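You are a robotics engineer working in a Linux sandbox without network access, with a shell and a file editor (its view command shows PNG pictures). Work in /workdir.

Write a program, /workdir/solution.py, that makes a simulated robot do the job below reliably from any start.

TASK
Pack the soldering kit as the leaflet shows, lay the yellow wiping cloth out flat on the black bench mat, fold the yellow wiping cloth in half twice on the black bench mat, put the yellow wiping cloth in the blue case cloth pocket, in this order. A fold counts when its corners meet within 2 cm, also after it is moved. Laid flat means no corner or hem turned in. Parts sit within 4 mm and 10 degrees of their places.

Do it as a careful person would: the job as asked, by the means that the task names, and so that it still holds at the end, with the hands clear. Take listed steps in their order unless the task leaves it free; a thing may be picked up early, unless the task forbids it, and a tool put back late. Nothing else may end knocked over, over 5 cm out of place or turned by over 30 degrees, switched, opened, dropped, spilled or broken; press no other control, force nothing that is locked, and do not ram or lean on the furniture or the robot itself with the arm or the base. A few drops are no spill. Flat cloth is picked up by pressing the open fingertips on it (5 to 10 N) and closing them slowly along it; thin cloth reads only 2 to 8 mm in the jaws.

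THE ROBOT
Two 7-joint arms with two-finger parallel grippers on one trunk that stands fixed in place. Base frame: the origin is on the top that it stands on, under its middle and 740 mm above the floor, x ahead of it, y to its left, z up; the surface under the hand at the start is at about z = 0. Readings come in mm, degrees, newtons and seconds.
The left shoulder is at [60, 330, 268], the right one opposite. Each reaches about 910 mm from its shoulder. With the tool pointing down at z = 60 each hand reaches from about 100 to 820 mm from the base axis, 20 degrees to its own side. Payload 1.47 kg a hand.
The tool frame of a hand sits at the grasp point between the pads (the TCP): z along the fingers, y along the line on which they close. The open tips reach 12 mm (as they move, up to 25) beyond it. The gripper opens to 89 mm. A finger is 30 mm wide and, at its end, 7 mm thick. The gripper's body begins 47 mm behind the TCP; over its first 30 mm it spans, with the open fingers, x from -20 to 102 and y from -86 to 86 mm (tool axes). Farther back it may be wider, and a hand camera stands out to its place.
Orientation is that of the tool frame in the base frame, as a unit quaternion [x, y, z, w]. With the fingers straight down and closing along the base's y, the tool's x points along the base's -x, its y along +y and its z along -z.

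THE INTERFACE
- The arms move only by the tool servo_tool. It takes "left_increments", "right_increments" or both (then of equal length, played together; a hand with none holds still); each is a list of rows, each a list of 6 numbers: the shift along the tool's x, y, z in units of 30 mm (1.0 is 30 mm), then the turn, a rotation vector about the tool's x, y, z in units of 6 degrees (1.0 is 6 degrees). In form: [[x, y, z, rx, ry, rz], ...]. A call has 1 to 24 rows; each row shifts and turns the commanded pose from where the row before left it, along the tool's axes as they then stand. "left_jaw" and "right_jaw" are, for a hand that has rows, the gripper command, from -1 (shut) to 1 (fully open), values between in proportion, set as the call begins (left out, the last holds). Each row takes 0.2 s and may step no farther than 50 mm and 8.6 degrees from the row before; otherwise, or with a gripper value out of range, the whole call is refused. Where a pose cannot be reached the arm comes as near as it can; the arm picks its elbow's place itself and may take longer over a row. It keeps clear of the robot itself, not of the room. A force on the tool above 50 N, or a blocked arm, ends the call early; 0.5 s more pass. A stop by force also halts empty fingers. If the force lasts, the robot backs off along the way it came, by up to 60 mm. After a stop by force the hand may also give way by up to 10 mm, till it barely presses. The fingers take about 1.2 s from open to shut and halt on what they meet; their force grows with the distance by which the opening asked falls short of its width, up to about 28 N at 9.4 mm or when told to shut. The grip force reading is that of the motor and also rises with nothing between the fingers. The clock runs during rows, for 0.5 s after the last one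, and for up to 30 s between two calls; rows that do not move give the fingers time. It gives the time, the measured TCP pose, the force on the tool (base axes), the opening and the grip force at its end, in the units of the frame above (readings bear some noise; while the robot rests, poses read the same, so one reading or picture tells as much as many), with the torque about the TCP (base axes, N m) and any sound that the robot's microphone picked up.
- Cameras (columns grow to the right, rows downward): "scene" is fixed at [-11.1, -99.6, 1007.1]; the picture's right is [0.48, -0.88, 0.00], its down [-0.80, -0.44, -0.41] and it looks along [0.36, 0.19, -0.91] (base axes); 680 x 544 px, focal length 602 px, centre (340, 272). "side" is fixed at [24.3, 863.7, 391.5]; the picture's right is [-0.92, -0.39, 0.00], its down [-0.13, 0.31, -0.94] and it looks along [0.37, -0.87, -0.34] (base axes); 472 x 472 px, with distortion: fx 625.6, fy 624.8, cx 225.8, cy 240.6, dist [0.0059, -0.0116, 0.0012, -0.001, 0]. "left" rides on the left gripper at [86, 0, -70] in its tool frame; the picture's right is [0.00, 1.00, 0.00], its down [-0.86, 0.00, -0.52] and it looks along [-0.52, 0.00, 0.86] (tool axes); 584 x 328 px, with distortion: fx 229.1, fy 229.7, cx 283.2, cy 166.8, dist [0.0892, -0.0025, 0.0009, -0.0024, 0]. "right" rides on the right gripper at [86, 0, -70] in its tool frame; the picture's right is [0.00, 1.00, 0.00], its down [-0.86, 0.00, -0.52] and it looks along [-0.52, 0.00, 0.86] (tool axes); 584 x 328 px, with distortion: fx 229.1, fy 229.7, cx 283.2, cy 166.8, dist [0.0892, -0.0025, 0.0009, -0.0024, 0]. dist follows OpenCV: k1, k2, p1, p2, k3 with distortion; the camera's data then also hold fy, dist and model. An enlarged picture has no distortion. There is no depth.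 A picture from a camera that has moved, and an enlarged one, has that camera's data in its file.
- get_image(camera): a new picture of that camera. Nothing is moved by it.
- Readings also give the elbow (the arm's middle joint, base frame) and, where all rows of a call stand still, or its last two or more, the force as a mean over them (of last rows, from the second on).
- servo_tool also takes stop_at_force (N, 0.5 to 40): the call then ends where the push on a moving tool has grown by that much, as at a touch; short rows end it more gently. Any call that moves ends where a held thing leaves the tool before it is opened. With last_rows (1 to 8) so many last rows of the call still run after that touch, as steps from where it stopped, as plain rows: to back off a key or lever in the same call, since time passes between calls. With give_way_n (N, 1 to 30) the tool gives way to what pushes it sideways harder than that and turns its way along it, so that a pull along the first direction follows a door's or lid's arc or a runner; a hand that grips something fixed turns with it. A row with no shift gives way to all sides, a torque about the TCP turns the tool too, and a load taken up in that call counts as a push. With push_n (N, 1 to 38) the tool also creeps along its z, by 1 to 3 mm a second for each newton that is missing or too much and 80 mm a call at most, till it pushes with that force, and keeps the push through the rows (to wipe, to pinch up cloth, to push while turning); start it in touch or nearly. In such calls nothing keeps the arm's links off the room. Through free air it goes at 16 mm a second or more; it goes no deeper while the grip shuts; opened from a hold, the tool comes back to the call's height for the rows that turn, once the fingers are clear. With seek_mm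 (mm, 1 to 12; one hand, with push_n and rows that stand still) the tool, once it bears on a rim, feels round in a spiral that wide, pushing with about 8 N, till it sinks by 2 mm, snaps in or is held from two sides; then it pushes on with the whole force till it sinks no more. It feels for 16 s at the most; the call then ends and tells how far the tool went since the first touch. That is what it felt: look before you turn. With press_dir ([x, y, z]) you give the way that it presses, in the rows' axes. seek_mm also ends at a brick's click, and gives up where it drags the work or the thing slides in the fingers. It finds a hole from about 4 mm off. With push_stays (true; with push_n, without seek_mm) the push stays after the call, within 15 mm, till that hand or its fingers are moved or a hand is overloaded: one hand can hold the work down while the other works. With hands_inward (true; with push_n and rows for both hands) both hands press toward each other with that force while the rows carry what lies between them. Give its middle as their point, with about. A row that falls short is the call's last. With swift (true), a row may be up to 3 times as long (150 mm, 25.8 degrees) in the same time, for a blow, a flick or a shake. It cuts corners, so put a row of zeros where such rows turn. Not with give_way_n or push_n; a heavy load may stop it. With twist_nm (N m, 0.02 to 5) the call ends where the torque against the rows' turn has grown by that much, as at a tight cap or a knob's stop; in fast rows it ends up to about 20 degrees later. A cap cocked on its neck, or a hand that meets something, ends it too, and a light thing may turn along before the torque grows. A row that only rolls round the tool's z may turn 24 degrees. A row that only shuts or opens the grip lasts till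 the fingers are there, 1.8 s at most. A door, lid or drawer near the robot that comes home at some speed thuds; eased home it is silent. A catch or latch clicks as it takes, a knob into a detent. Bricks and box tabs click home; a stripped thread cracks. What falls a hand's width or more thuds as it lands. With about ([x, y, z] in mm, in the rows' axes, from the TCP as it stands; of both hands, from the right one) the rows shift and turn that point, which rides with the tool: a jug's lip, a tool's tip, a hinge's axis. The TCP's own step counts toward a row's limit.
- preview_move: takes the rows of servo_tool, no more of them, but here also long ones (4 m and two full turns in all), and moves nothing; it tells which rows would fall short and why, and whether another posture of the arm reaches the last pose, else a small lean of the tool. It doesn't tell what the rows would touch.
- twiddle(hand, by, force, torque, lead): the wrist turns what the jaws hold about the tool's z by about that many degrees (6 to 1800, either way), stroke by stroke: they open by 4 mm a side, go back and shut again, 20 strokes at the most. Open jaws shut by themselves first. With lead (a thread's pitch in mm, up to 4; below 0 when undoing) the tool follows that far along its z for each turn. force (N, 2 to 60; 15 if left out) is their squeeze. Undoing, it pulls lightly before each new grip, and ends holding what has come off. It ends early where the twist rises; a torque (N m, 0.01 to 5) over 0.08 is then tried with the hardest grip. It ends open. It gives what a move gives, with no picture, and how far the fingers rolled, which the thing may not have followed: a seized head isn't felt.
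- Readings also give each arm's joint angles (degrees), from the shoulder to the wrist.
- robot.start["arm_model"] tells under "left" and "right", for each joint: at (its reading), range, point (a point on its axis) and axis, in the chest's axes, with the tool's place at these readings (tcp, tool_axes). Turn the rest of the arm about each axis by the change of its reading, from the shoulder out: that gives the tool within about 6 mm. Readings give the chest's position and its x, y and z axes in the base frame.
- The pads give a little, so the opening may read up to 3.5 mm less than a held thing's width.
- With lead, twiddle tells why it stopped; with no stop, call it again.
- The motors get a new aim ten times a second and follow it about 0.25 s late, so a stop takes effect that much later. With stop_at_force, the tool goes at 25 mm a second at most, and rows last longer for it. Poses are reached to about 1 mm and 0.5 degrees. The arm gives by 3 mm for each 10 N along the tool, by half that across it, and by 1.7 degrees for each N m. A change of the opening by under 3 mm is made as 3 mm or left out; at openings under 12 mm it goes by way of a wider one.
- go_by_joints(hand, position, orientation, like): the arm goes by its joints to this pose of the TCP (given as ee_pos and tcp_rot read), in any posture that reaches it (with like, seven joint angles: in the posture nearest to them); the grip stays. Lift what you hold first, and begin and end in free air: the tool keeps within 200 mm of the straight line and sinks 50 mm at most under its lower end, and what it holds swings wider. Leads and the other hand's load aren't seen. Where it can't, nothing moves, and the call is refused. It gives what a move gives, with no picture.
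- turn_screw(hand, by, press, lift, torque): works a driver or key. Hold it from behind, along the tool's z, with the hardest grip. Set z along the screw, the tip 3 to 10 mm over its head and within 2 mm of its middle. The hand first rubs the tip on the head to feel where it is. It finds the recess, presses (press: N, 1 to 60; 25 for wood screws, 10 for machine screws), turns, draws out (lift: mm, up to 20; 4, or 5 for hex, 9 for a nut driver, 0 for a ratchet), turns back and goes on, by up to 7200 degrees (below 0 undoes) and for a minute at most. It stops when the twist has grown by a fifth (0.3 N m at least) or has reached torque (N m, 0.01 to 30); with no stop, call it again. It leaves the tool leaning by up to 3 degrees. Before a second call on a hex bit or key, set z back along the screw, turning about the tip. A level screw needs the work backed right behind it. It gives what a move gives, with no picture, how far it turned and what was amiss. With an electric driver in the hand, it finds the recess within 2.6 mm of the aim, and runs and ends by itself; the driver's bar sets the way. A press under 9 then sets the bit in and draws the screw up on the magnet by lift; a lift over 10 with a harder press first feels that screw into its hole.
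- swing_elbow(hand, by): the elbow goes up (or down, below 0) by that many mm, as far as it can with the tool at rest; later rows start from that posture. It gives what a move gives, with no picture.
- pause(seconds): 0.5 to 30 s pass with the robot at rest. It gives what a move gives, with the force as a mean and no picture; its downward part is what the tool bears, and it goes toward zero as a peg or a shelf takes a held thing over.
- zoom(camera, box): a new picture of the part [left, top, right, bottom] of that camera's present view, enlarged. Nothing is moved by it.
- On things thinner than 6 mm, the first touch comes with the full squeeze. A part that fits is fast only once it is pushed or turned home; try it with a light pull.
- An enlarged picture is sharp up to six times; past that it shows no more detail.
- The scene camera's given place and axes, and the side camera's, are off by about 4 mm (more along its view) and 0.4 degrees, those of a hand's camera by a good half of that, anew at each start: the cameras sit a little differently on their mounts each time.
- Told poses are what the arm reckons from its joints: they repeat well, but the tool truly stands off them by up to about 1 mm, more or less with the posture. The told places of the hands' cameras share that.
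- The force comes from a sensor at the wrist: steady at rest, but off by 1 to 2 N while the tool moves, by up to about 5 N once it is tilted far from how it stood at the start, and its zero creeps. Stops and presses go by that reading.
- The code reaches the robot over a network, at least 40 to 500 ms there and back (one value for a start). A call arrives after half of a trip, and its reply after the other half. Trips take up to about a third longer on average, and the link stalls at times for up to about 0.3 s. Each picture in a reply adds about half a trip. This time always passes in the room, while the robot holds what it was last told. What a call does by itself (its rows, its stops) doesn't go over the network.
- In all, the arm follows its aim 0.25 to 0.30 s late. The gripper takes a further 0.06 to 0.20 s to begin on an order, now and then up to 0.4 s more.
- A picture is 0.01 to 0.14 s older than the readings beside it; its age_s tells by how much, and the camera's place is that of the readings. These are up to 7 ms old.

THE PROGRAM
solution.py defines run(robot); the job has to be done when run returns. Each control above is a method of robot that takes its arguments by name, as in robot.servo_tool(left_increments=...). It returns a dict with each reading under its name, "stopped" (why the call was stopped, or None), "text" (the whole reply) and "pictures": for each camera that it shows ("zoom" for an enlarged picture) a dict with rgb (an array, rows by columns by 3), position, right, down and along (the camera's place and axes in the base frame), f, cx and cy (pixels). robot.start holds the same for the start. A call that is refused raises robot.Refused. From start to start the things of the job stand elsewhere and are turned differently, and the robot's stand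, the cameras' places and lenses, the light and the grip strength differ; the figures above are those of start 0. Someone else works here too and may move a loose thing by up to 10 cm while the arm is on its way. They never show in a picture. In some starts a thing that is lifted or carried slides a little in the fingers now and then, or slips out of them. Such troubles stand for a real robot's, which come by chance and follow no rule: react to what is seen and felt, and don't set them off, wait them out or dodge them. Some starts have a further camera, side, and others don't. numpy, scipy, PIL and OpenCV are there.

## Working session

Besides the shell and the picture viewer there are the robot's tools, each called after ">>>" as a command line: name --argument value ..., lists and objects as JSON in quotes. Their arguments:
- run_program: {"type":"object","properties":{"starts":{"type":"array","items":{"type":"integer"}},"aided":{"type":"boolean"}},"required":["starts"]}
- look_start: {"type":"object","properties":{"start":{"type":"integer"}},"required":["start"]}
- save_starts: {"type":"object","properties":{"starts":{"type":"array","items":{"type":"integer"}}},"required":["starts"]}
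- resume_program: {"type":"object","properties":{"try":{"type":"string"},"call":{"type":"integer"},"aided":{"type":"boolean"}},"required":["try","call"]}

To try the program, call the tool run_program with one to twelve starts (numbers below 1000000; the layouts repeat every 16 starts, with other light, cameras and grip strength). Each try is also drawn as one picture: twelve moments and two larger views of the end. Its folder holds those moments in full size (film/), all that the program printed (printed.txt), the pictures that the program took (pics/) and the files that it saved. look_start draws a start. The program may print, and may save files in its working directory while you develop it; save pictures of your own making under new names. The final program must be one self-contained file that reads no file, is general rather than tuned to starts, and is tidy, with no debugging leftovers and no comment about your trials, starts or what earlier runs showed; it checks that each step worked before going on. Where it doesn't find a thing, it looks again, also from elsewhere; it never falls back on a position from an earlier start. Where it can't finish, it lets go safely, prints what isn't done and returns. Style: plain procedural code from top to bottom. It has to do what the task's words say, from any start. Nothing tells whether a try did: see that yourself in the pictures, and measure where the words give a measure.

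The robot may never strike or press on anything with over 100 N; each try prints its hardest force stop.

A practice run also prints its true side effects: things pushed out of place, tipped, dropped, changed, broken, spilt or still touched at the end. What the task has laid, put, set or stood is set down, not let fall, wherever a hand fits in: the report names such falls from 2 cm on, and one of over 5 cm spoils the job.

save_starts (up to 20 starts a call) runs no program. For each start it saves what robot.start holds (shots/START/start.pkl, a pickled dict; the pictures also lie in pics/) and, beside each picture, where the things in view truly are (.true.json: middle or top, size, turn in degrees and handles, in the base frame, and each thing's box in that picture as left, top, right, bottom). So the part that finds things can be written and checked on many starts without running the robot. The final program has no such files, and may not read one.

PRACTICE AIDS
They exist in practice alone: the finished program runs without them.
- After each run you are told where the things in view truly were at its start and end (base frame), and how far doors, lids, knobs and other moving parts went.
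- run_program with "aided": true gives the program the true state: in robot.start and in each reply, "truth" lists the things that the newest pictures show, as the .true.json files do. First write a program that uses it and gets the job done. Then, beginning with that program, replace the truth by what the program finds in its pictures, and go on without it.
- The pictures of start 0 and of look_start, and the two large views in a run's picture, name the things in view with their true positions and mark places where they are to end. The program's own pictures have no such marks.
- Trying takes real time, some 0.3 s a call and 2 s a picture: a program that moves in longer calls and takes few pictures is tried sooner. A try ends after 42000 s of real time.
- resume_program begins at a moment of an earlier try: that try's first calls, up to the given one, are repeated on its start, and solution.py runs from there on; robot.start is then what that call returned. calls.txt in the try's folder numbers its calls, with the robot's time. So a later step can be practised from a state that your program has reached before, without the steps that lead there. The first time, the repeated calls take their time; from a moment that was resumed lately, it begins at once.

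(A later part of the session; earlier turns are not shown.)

```bash
cd /workdir; cat src/y_run.py src/z_dev.py; cat build.sh
```

```text
# ---------------------------------------------------------------- the job

def begin(robot):
    """What the program knows, as it stands at the start."""
    job = dict(robot=robot, reading=robot.start, gains={}, mounts={}, cameras={}, parts={}, packed=[], dropped=set(),
               cloth=np.empty((0, 3)), case=None, mat=None)
    for camera in ('scene', *HANDS):
        picture = robot.start['pictures'][camera]
        job['gains'][camera], job['mounts'][camera] = white_gains(picture['rgb']), np.eye(4)
        whole = job['cameras'][camera] = prepare(picture, job['gains'][camera], np.eye(4))
        if camera in HANDS:
            whole['pose'] = np.linalg.inv(tool(job, camera)) @ whole['pose']
    return job


def let_go(job):
    """Lowers whatever a hand still holds till it rests, and opens that hand."""
    for hand in HANDS:
        if opening(job, hand) > 1.2 and job['reading'][hand + '_grasp_force'] > 8:
            here = stance(job, hand)
            move(job, {hand: here + (25 - here[2]) * UP}, stop_at_force=4)
            set_jaws(job, [hand], opening(job, hand) + GRIP_MARGIN)
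            lift_off(job, [hand])


def run(robot):
    job = begin(robot)
    try:
        pack_kit(job)
        park(job)
        pickle.dump({k: v for k, v in job.items() if k != 'robot'}, open('job.pkl', 'wb')); log('PACKED')
        fold_and_stow(job)
        log('DONE')
    except (Unfinished, robot.Refused) as problem:
        print('Not done:', problem); log('NOT DONE', problem)
        let_go(job)
    park(job)


import pickle, traceback, time, os
np.set_printoptions(precision=1, suppress=True, linewidth=200)
_T0 = time.time()
_STATE = {}
def log(*a):
    with open('log.txt', 'a') as f:
        print('[%4d %5.1f #%d]' % (time.time() - _T0, _STATE.get('time', 0), _STATE.get('n', 0)), *[round(x, 2) if isinstance(x, float) else x for x in a], file=f)
def start_number():
    return int(os.getcwd().split('start')[-1].split('_')[0].split('/')[0])
class Spy:
    def __init__(self, robot):
        self.robot, self.start, self.Refused = robot, robot.start, robot.Refused
    def __getattr__(self, name):
        def call(**k):
            t = time.time()
            _STATE['n'] = _STATE.get('n', 0) + 1
            r = getattr(self.robot, name)(**k)
            _STATE['last'] = r
            _STATE['time'] = r.get('time', _STATE.get('time', 0))
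            with open('spy.txt', 'a') as f:
                print('#%d %s real %.1f sim %.1f' % (_STATE['n'], name, time.time() - t, _STATE['time']), {a: (len(b) if 'incr' in a else b) for a, b in k.items()},
                      r['text'].replace('\n', ' | ') if name not in ('get_image', 'zoom') else '', file=f)
            if r.get('truth'):
                with open('truth.txt', 'a') as f:
                    print(_STATE['n'], repr([(t['name'], t.get('centre', t.get('top')), t.get('yaw'), t.get('tilt'), t.get('own_corners')) for t in r['truth']]), file=f)
            return r
        return call
_run = run
V = dict(last1=0, last2=3, last4=0, step2=99, step4=8, short=56, dx=4, arc=90, wipe=25, wipez=16, W2=54, W4=48, fix=1)
def run(robot):
    k = start_number() // 16
    V.update(VARIANTS[k % len(VARIANTS)]); log('V', V)
    try: _run(Spy(robot))
    except Exception: log(traceback.format_exc())
VARIANTS = [{}]
def truth_cloth(job, camera=None):
    r = job['robot'].get_image(camera=camera) if camera else _STATE.get('last', {})
    for t in r.get('truth') or []:
        if t['name'] == 'yellow wiping cloth':
            c = np.array(t['own_corners']) - [*job['mat'][:2, 3], 0]
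            return 'T %s %s' % (c.round().astype(int).tolist(), t.get('lies_open'))
    return ''
#!/bin/sh
# build.sh [extra file]: development build (with logging); the final one leaves out z_dev
cd /workdir; cat src/[a-z]_*.py $1 > solution.py; python3 -c "import solution"
```

```bash
cd /workdir; cat src/a_head.py src/d_motion.py
```

```text
"""Packs the soldering kit, lays the wiping cloth flat, folds it twice and stows it.

Lengths are in mm and angles in degrees. A thing's pose is a 4 x 4 matrix. A hand's
stance is (x, y, z, yaw, tilt, roll): at zero the fingers point down and the hand camera
is on the robot's side; a positive tilt raises the camera.
"""
import functools
import itertools
import math

import cv2
import numpy as np
from scipy.ndimage import gaussian_filter1d, map_coordinates
from scipy.optimize import least_squares
from scipy.spatial.transform import Rotation


# ---------------------------------------------------------------- geometry

def turn(axis, degrees):
    return Rotation.from_euler(axis, degrees, degrees=True).as_matrix()


def frame(place=(0, 0, 0), rotation=np.eye(3)):
    pose = np.eye(4)
    pose[:3, :3], pose[:3, 3] = rotation, place
    return pose


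def apply(pose, points):
    return np.asarray(points, float) @ pose[:3, :3].T + pose[:3, 3]


def nudge(steps):
    """The pose for a small shift and rotation vector, or the poses for rows of them."""
    poses = np.zeros(steps.shape[:-1] + (4, 4)) + np.eye(4)
    poses[..., :3, :3] = Rotation.from_rotvec(steps[..., 3:], degrees=True).as_matrix()
    poses[..., :3, 3] = steps[..., :3]
    return poses


def heading(pose):
    return math.degrees(math.atan2(pose[1, 0], pose[0, 0]))


def unit(vectors):
    return vectors / (np.linalg.norm(vectors, axis=-1, keepdims=True) + 1e-9)


def lattice(*axes):
    return np.stack(np.meshgrid(*axes, indexing='ij'), -1).reshape(-1, len(axes)).astype(float)


def lathe(*rings):
    """Vertices of a round body from its (height, radius) rings."""
    a = np.linspace(0, 2 * np.pi, 32, endpoint=False)
    return np.vstack([np.c_[r * np.cos(a), r * np.sin(a), 0 * a + z] for z, r in rings])


def brick(x, y, z):
    """Vertices of a box that stands on the origin."""
    return lattice([-x / 2, x / 2], [-y / 2, y / 2], [0, z])


def block_around(pose, half, height):
    return apply(pose, brick(2 * half[0], 2 * half[1], height))


# ---------------------------------------------------------------- the things of the job

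# Each part: its coloured convex pieces, its size, its recess in the case and the height
# on it that the fingertips reach down to. They are listed in the leaflet's order.
PARTS = {
    'gel bottle': dict(
        pieces=[('blue', lathe((62, 11), (75, 11), (76, 10))),
                ('white', lathe((0, 15.7), (1, 16.5), (57, 16.5), (62, 11.5)))],
        size=(33, 33, 76), recess=(-30.2, 12.9, 18.2), tips=40),
    'gas can': dict(
        pieces=[('orange', lathe((0, 18.8), (1, 19.7), (84, 19.7), (90, 14))),
                ('black', lathe((90, 12.4), (105, 12.4), (106, 11.4)))],
        size=(40, 40, 106), recess=(-30.2, 73.9, 21.3), tips=55),
    'red brush': dict(
        pieces=[('red', lathe((0, 9.7), (2, 11.2), (69, 11.2), (72, 9))), ('steel', lathe((96, 8.2), (120, 8.2)))],
        size=(22, 22, 120), recess=(-30.2, -38.1, 12.2), tips=40),
    'blue brush': dict(
        pieces=[('blue', lathe((0, 9.7), (2, 11.2), (69, 11.2), (72, 9))), ('steel', lathe((96, 10.4), (120, 10.4)))],
        size=(22, 22, 120), recess=(-30.2, -82, 12.2), tips=40),
    'tape spool': dict(
        pieces=[('white', lathe((22, 20.8), (23.2, 20.8), (24, 20))), ('red', lathe((2, 20.4), (22, 20.4))),
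                ('black', lathe((24, 11.4)))],
        size=(41, 41, 24), recess=(-92.2, -73, 22.1), tips=12),
    'solder reel': dict(
        pieces=[('green', lathe((39, 23.3), (41, 23.3), (42, 22.3))), ('green', lathe((0, 23.2), (3, 23.2)))],
        size=(47, 47, 42), recess=(-92.2, -4.1, 24.7), tips=18),
    'flux tin': dict(
        pieces=[('ochre', lathe((23, 26.2), (30, 26.2), (31, 25.2)))],
        size=(52, 52, 31), recess=(-92.2, 69.8, 27.4), tips=15),
    'olive box': dict(
        pieces=[('tan', brick(31.6, 55.6, 27.8))],
        size=(32, 56, 28), recess=(-149.1, -55, 17.5, 29.5), tips=14),
    'abrasive block': dict(
        pieces=[('brown', brick(31.4, 77.4, 25.7))],
        size=(32, 78, 26), recess=(-149.1, 47.8, 17.5, 40.5), tips=13),
}
BRUSH_HANDLE = 72
CASE_HALF = (180, 110)
CASE_WALL = 4
CASE_RIM = 38
CASE_FLOOR = 4
HIGH_FOAM, LOW_FOAM = 36, 18
HIGH_FOAM_X = (-57.4, -3.4)
MAT_HALF = (167.5, 190)
MAT_TOP = 2

# Each colour's hue and its tolerance.
COLOURS = {'orange': (26, 10), 'red': (2, 13), 'brown': (10, 13), 'tan': (36, 11), 'ochre': (42, 9),
           'yellow': (48, 11), 'green': (140, 28), 'blue': (218, 20)}


def is_round(name):
    return len(PARTS[name]['recess']) == 3


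def is_brush(name):
    return name.endswith('brush')


def is_lying(pose):
    return abs(pose[2, 2]) < .5


def foam_top(name):
    return HIGH_FOAM if PARTS[name]['recess'][0] > HIGH_FOAM_X[0] else LOW_FOAM


def seat(name, case):
    """The pose of a part when it sits in its recess."""
    return case @ frame((*PARTS[name]['recess'][:2], CASE_FLOOR))


def hull_of(name):
    """Vertices of the plain solid that encloses a part."""
    x, y, z = PARTS[name]['size']
    return lathe((0, x / 2), (z, x / 2)) if is_round(name) else brick(x, y, z)


# ---------------------------------------------------------------- moving the hands

HANDS = ('left', 'right')
SIDE = {'left': 1, 'right': -1}
DOWN = np.diag([-1.0, 1, -1])
FULL_OPENING = 89
FINGER_HALF = 15
WRIST = 267
REST_JOINTS = [33, -42, -52, 112, -32, 96, -163]
UP = np.array([0, 0, 1.0, 0, 0, 0])


class Unfinished(Exception):
    """A step can't be done; the text tells what is left."""


def other(hand):
    return 'right' if hand == 'left' else 'left'


def pose_of(stance):
    x, y, z, yaw, tilt, roll = stance
    return frame((x, y, z), turn('ZXY', (yaw, roll, tilt)) @ DOWN)


def stance_of(pose, hand):
    """The stance for a tool pose, with the yaw within the range of that hand's wrist."""
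    (_, xy, _), (_, yy, _), (zx, zy, zz) = pose[:3, :3] @ DOWN
    yaw, tilt, roll = np.degrees(np.arctan2([-xy, -zx, zy], [yy, zz, math.hypot(zx, zz)]))
    yaw = SIDE[hand] * ((SIDE[hand] * yaw + 70) % 360 - 70)
    return np.r_[pose[:3, 3], yaw, tilt, roll]


def tool(job, hand):
    reading = job['reading']
    return frame(reading[hand + '_ee_pos'], Rotation.from_quat(reading[hand + '_tcp_rot']).as_matrix())


def stance(job, hand):
    return stance_of(tool(job, hand), hand)


def opening(job, hand):
    return job['reading'][hand + '_opening']


def tip_reach(width):
    """How far the fingertips reach beyond the TCP at an opening."""
    return math.sqrt(55 ** 2 - (width / 2 - 9) ** 2) - 30


def rows_through(stances):
    poses = [pose_of(each) for each in stances]
    steps = [np.linalg.inv(a) @ b for a, b in zip(poses, poses[1:])]
    return [[*map(float, step[:3, 3] / 30), *map(float, Rotation.from_matrix(step[:3, :3]).as_rotvec(degrees=True) / 6)]
            for step in steps]


def follow(job, paths, **options):
    """Plays each hand's stances, one a row. Returns why it was stopped, or None."""
    rows = {hand: rows_through([stance(job, hand), *path]) for hand, path in paths.items()}
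    for first in range(0, max(map(len, rows.values())), 24):
        calls = {hand + '_increments': each[first:first + 24] for hand, each in rows.items()}
        job['reading'] = job['robot'].servo_tool(**calls, **options)
        if job['reading']['stopped']:
            return job['reading']['stopped']
    return None


def move(job, goals, speed=150, **options):
    """Takes each hand straight to its stance, easing in and out."""
    starts = {hand: stance(job, hand) for hand in goals}
    spans = [np.abs(goals[hand] - starts[hand]) for hand in goals]
    count = math.ceil(max(max(np.linalg.norm(span[:3]) / (speed * .2), span[3:].sum() / 6.5) for span in spans) + .01)
    if 'stop_at_force' in options or count < 3:
        shares = np.arange(1, count + 1) / count
    else:
        pace = np.r_[.3, .7, np.ones(count - 2), .7, .3]
        shares = np.cumsum(pace) / pace.sum()
    return follow(job, {hand: starts[hand] + np.outer(shares, goals[hand] - starts[hand]) for hand in goals}, **options)


def jaws(hands, width):
    """The options of a call that send these hands' fingers to an opening."""
    return {hand + '_jaw': float(np.clip(2 * width / FULL_OPENING - 1, -1, 1)) for hand in hands}


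def hold_still(job, hands, rows, **options):
    job['reading'] = job['robot'].servo_tool(**{hand + '_increments': [[0.0] * 6] * rows for hand in hands}, **options)


def set_jaws(job, hands, width):
    hold_still(job, hands, 1, **jaws(hands, width))


def hindrance(job, hand, stances):
    """None if the arm can follow these stances from where it is, else 'end' or 'way'."""
    path = [stance(job, hand)]
    for goal in stances:
        count = math.ceil(np.abs(goal - path[-1])[3:].sum() / 70 + .01)
        path += list(np.linspace(path[-1], goal, count + 1)[1:])
    try:
        text = job['robot'].preview_move(**{hand + '_increments': rows_through(path)[:24]})['text']
    except job['robot'].Refused:
        return 'way'
    if 'fall short' not in text:
        return None
    log('   cannot', hand, [list(map(int, each)) for each in stances[-2:]], text[:200])
    return 'end' if 'no clear posture' in text else 'way'


def first_in_reach(job, hand, ways, before=(), after=()):
    """The first of these ways that the arm can follow, or None."""
    for way in ways:
        reason = hindrance(job, hand, [*before, *way, *after])
        if reason != 'way':
            return None if reason else way
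    return None


# ---------------------------------------------------------------- keeping clear

def hand_boxes(width):
    """The gripper, its camera and the wrist as (low, high) corners in the tool frame."""
    half, tip = width / 2, tip_reach(width)
    fingers = [[(-FINGER_HALF, half, tip - 25), (FINGER_HALF, half + 9, tip)],
               [(-FINGER_HALF, half, tip - 48), (FINGER_HALF, half + 15, tip - 25)],
               [(-FINGER_HALF, half, -85), (FINGER_HALF, half + 41, tip - 48)]]
    mirrored = [[(low[0], -high[1], low[2]), (high[0], -low[1], high[2])] for low, high in fingers]
    body = [[(-20, -55, -80), (20, 55, -47)], [(-38, -58, -150), (38, 58, -80)], [(-55, -55, -300), (55, 55, -150)],
            [(68, -18, -100), (102, 18, -50)], [(30, -10, -135), (80, 10, -80)]]
    return np.array(fingers + mirrored + body, float)


def box_corners(boxes):
    return np.array([lattice(*box.T) for box in boxes])


def surface(name):
    """Points all over a part, in its own frame."""
    x, y, z = PARTS[name]['size']
    heights = np.linspace(0, z, int(z // 10) + 2)
    if is_round(name):
        return np.vstack([lathe(*[(h, x / 2) for h in heights])[::2], lathe((z, x / 5))[::8]])
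    return lattice(np.linspace(-x / 2, x / 2, 5), np.linspace(-y / 2, y / 2, 10), heights)


def case_surface():
    points = lattice(np.linspace(-CASE_HALF[0], CASE_HALF[0], 37), np.linspace(-CASE_HALF[1], CASE_HALF[1], 23), [0])
    points[:, 2] = case_height(points)
    return points


def case_height(points):
    """The height of the case's foam, walls or pocket floor at places in its own frame."""
    x, y = points[..., 0], points[..., 1]
    pocket = (x > HIGH_FOAM_X[1] + 4) & (x < CASE_HALF[0] - CASE_WALL) & (np.abs(y) < CASE_HALF[1] - CASE_WALL)
    return np.select([pocket, x > HIGH_FOAM_X[0] - 4], [CASE_FLOOR, CASE_RIM], LOW_FOAM + CASE_RIM - HIGH_FOAM)


def leaflet_surface():
    """The space of the leaflet, which leans back from the mat's far edge, in the mat's frame."""
    points = lattice([0], np.arange(-230, 221, 15), np.arange(0, 271, 15))
    points[:, 0] = MAT_HALF[0] + 5 + .48 * points[:, 2]
    return points


def obstacles(job, but=None):
    clouds = [job['cloth']]
    if job['case'] is not None:
        clouds += [apply(job['case'], case_surface()), apply(job['mat'], leaflet_surface())]
    return np.vstack(clouds + [apply(pose, surface(name)) for name, pose in job['parts'].items() if name != but])


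def gap(pose, boxes, points):
    """The least distance of boxes that ride with the tool from the points and the bench."""
    local = (points - pose[:3, 3]) @ pose[:3, :3]
    local = local[(np.abs(local - [0, 0, -100]) < [150, 130, 240]).all(1)]
    outside = np.maximum(np.maximum(boxes[:, :1] - local, local - boxes[:, 1:]), 0)
    middles, halves = boxes.mean(1), np.ptp(boxes, axis=1) / 2
    lowest = (apply(pose, middles)[:, 2] - halves @ np.abs(pose[2, :3])).min() - MAT_TOP
    return min(np.linalg.norm(outside, axis=2).min(initial=50), lowest)


def route(start, goal, boxes, points, via=None):
    """The lowest clear way up, across and down from one stance to another."""
    for height in np.arange(max(start[2], goal[2]), 400, 12):
        corners = [np.r_[each[:2], height, each[3:]] for each in (start, goal)]
        if via is not None:
            corners.insert(1, np.r_[via, height, (start[3:] + goal[3:]) / 2])
        legs = [np.linspace(a, b, int(np.abs(b - a).sum() / 25) + 2) for a, b in zip(corners, corners[1:])]
        if all(gap(pose_of(each), boxes, points) > 12 for each in np.vstack(legs)):
            break
    return corners + [goal]


def stretch(hand, place):
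    """The way from a hand's shoulder to a place, seen from above."""
    return np.asarray(place)[:2] - [60, 330 * SIDE[hand]]


def wrist_way(hand, each):
    return stretch(hand, apply(pose_of(each), [0, 0, -WRIST]))


def round_shoulder(hand, start, goal):
    """A via that keeps the wrist off its own shoulder, or None if the straight way does."""
    shares = np.linspace(0, 1, 11)[:, None]
    ways = np.array([wrist_way(hand, each) for each in start + shares * (goal - start)])
    radii = np.linalg.norm(ways, axis=1)
    if radii.min() > min(215, radii[0] - 8, radii[-1] - 8):
        return None
    return (start[:2] + goal[:2]) / 2 + unit(ways[5]) * max(250 - radii[5], 20)


def routes(hand, start, goal, boxes, points, vias=()):
    """Routes in order of preference: low and short ones first, then ones that bend away from the arm's foot."""
    def cost(way):
        return way[0][2] + .2 * np.linalg.norm(np.diff(np.array(way)[:, :2], axis=0), axis=1).sum()
    ways = [route(start, goal, boxes, points, via) for via in (round_shoulder(hand, start, goal), *vias)]
    ways = [way for way in ways if way is ways[0] or all(round_shoulder(hand, *leg) is None for leg in zip(way, way[1:]))]
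    yield from sorted(ways, key=cost)[:2]
    middle = (start[:2] + goal[:2]) / 2
    for shift in ((70, -30), (130, -90)):
        yield route(start, goal, boxes, points, middle + np.array(shift) * [1, SIDE[hand]])


def arrived(job, goals):
    return all(np.abs(stance(job, hand) - goal).max() < 5 for hand, goal in goals.items())


def go_along(job, hand, stances, speed=200):
    """Returns whether the hand got to each of the stances in turn."""
    for goal in stances:
        if np.abs(goal - stance(job, hand)).max() > 2:
            if move(job, {hand: goal}, speed) or not arrived(job, {hand: goal}):
                log('  OFF', job['reading']['stopped'], stance(job, hand), goal)
                return False
    return True


def travel(job, hand, goal):
    """Takes an empty hand to a stance by a clear route. Returns whether it got there."""
    goal = np.array(goal, float)
    ways = routes(hand, stance(job, hand), goal, hand_boxes(opening(job, hand)), obstacles(job))
    return go_along(job, hand, next(ways))


def parking(hand):
    return np.array([330, 590 * SIDE[hand], 370, 30 * SIDE[hand], 0, 0], float)


def park(job, hands=HANDS):
    """Raises the hands and takes them out to the sides, clear of the work and of the cameras."""
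    for hand in hands:
        here = stance(job, hand)
        if here[2] < 250:
            travel(job, hand, np.r_[np.clip(here[0], 300, 400), here[1], 260, here[3], 0, 0])
    goals = {hand: parking(hand) for hand in hands if np.abs(stance(job, hand) - parking(hand)).max() > 10}
    if goals:
        move(job, goals, 220)
    for hand in hands:
        if np.abs(np.subtract(job['reading'][hand + '_joint angles'], REST_JOINTS)).max() > 40:
            rest = pose_of(parking(hand))
            log('  rewinding', hand, job['reading'][hand + '_joint angles'])
            try:
                job['reading'] = job['robot'].go_by_joints(
                    hand=hand, position=rest[:3, 3].tolist(), like=REST_JOINTS,
                    orientation=Rotation.from_matrix(rest[:3, :3]).as_quat().tolist())
            except job['robot'].Refused as refusal:
                log('  refused', refusal)
                continue
```

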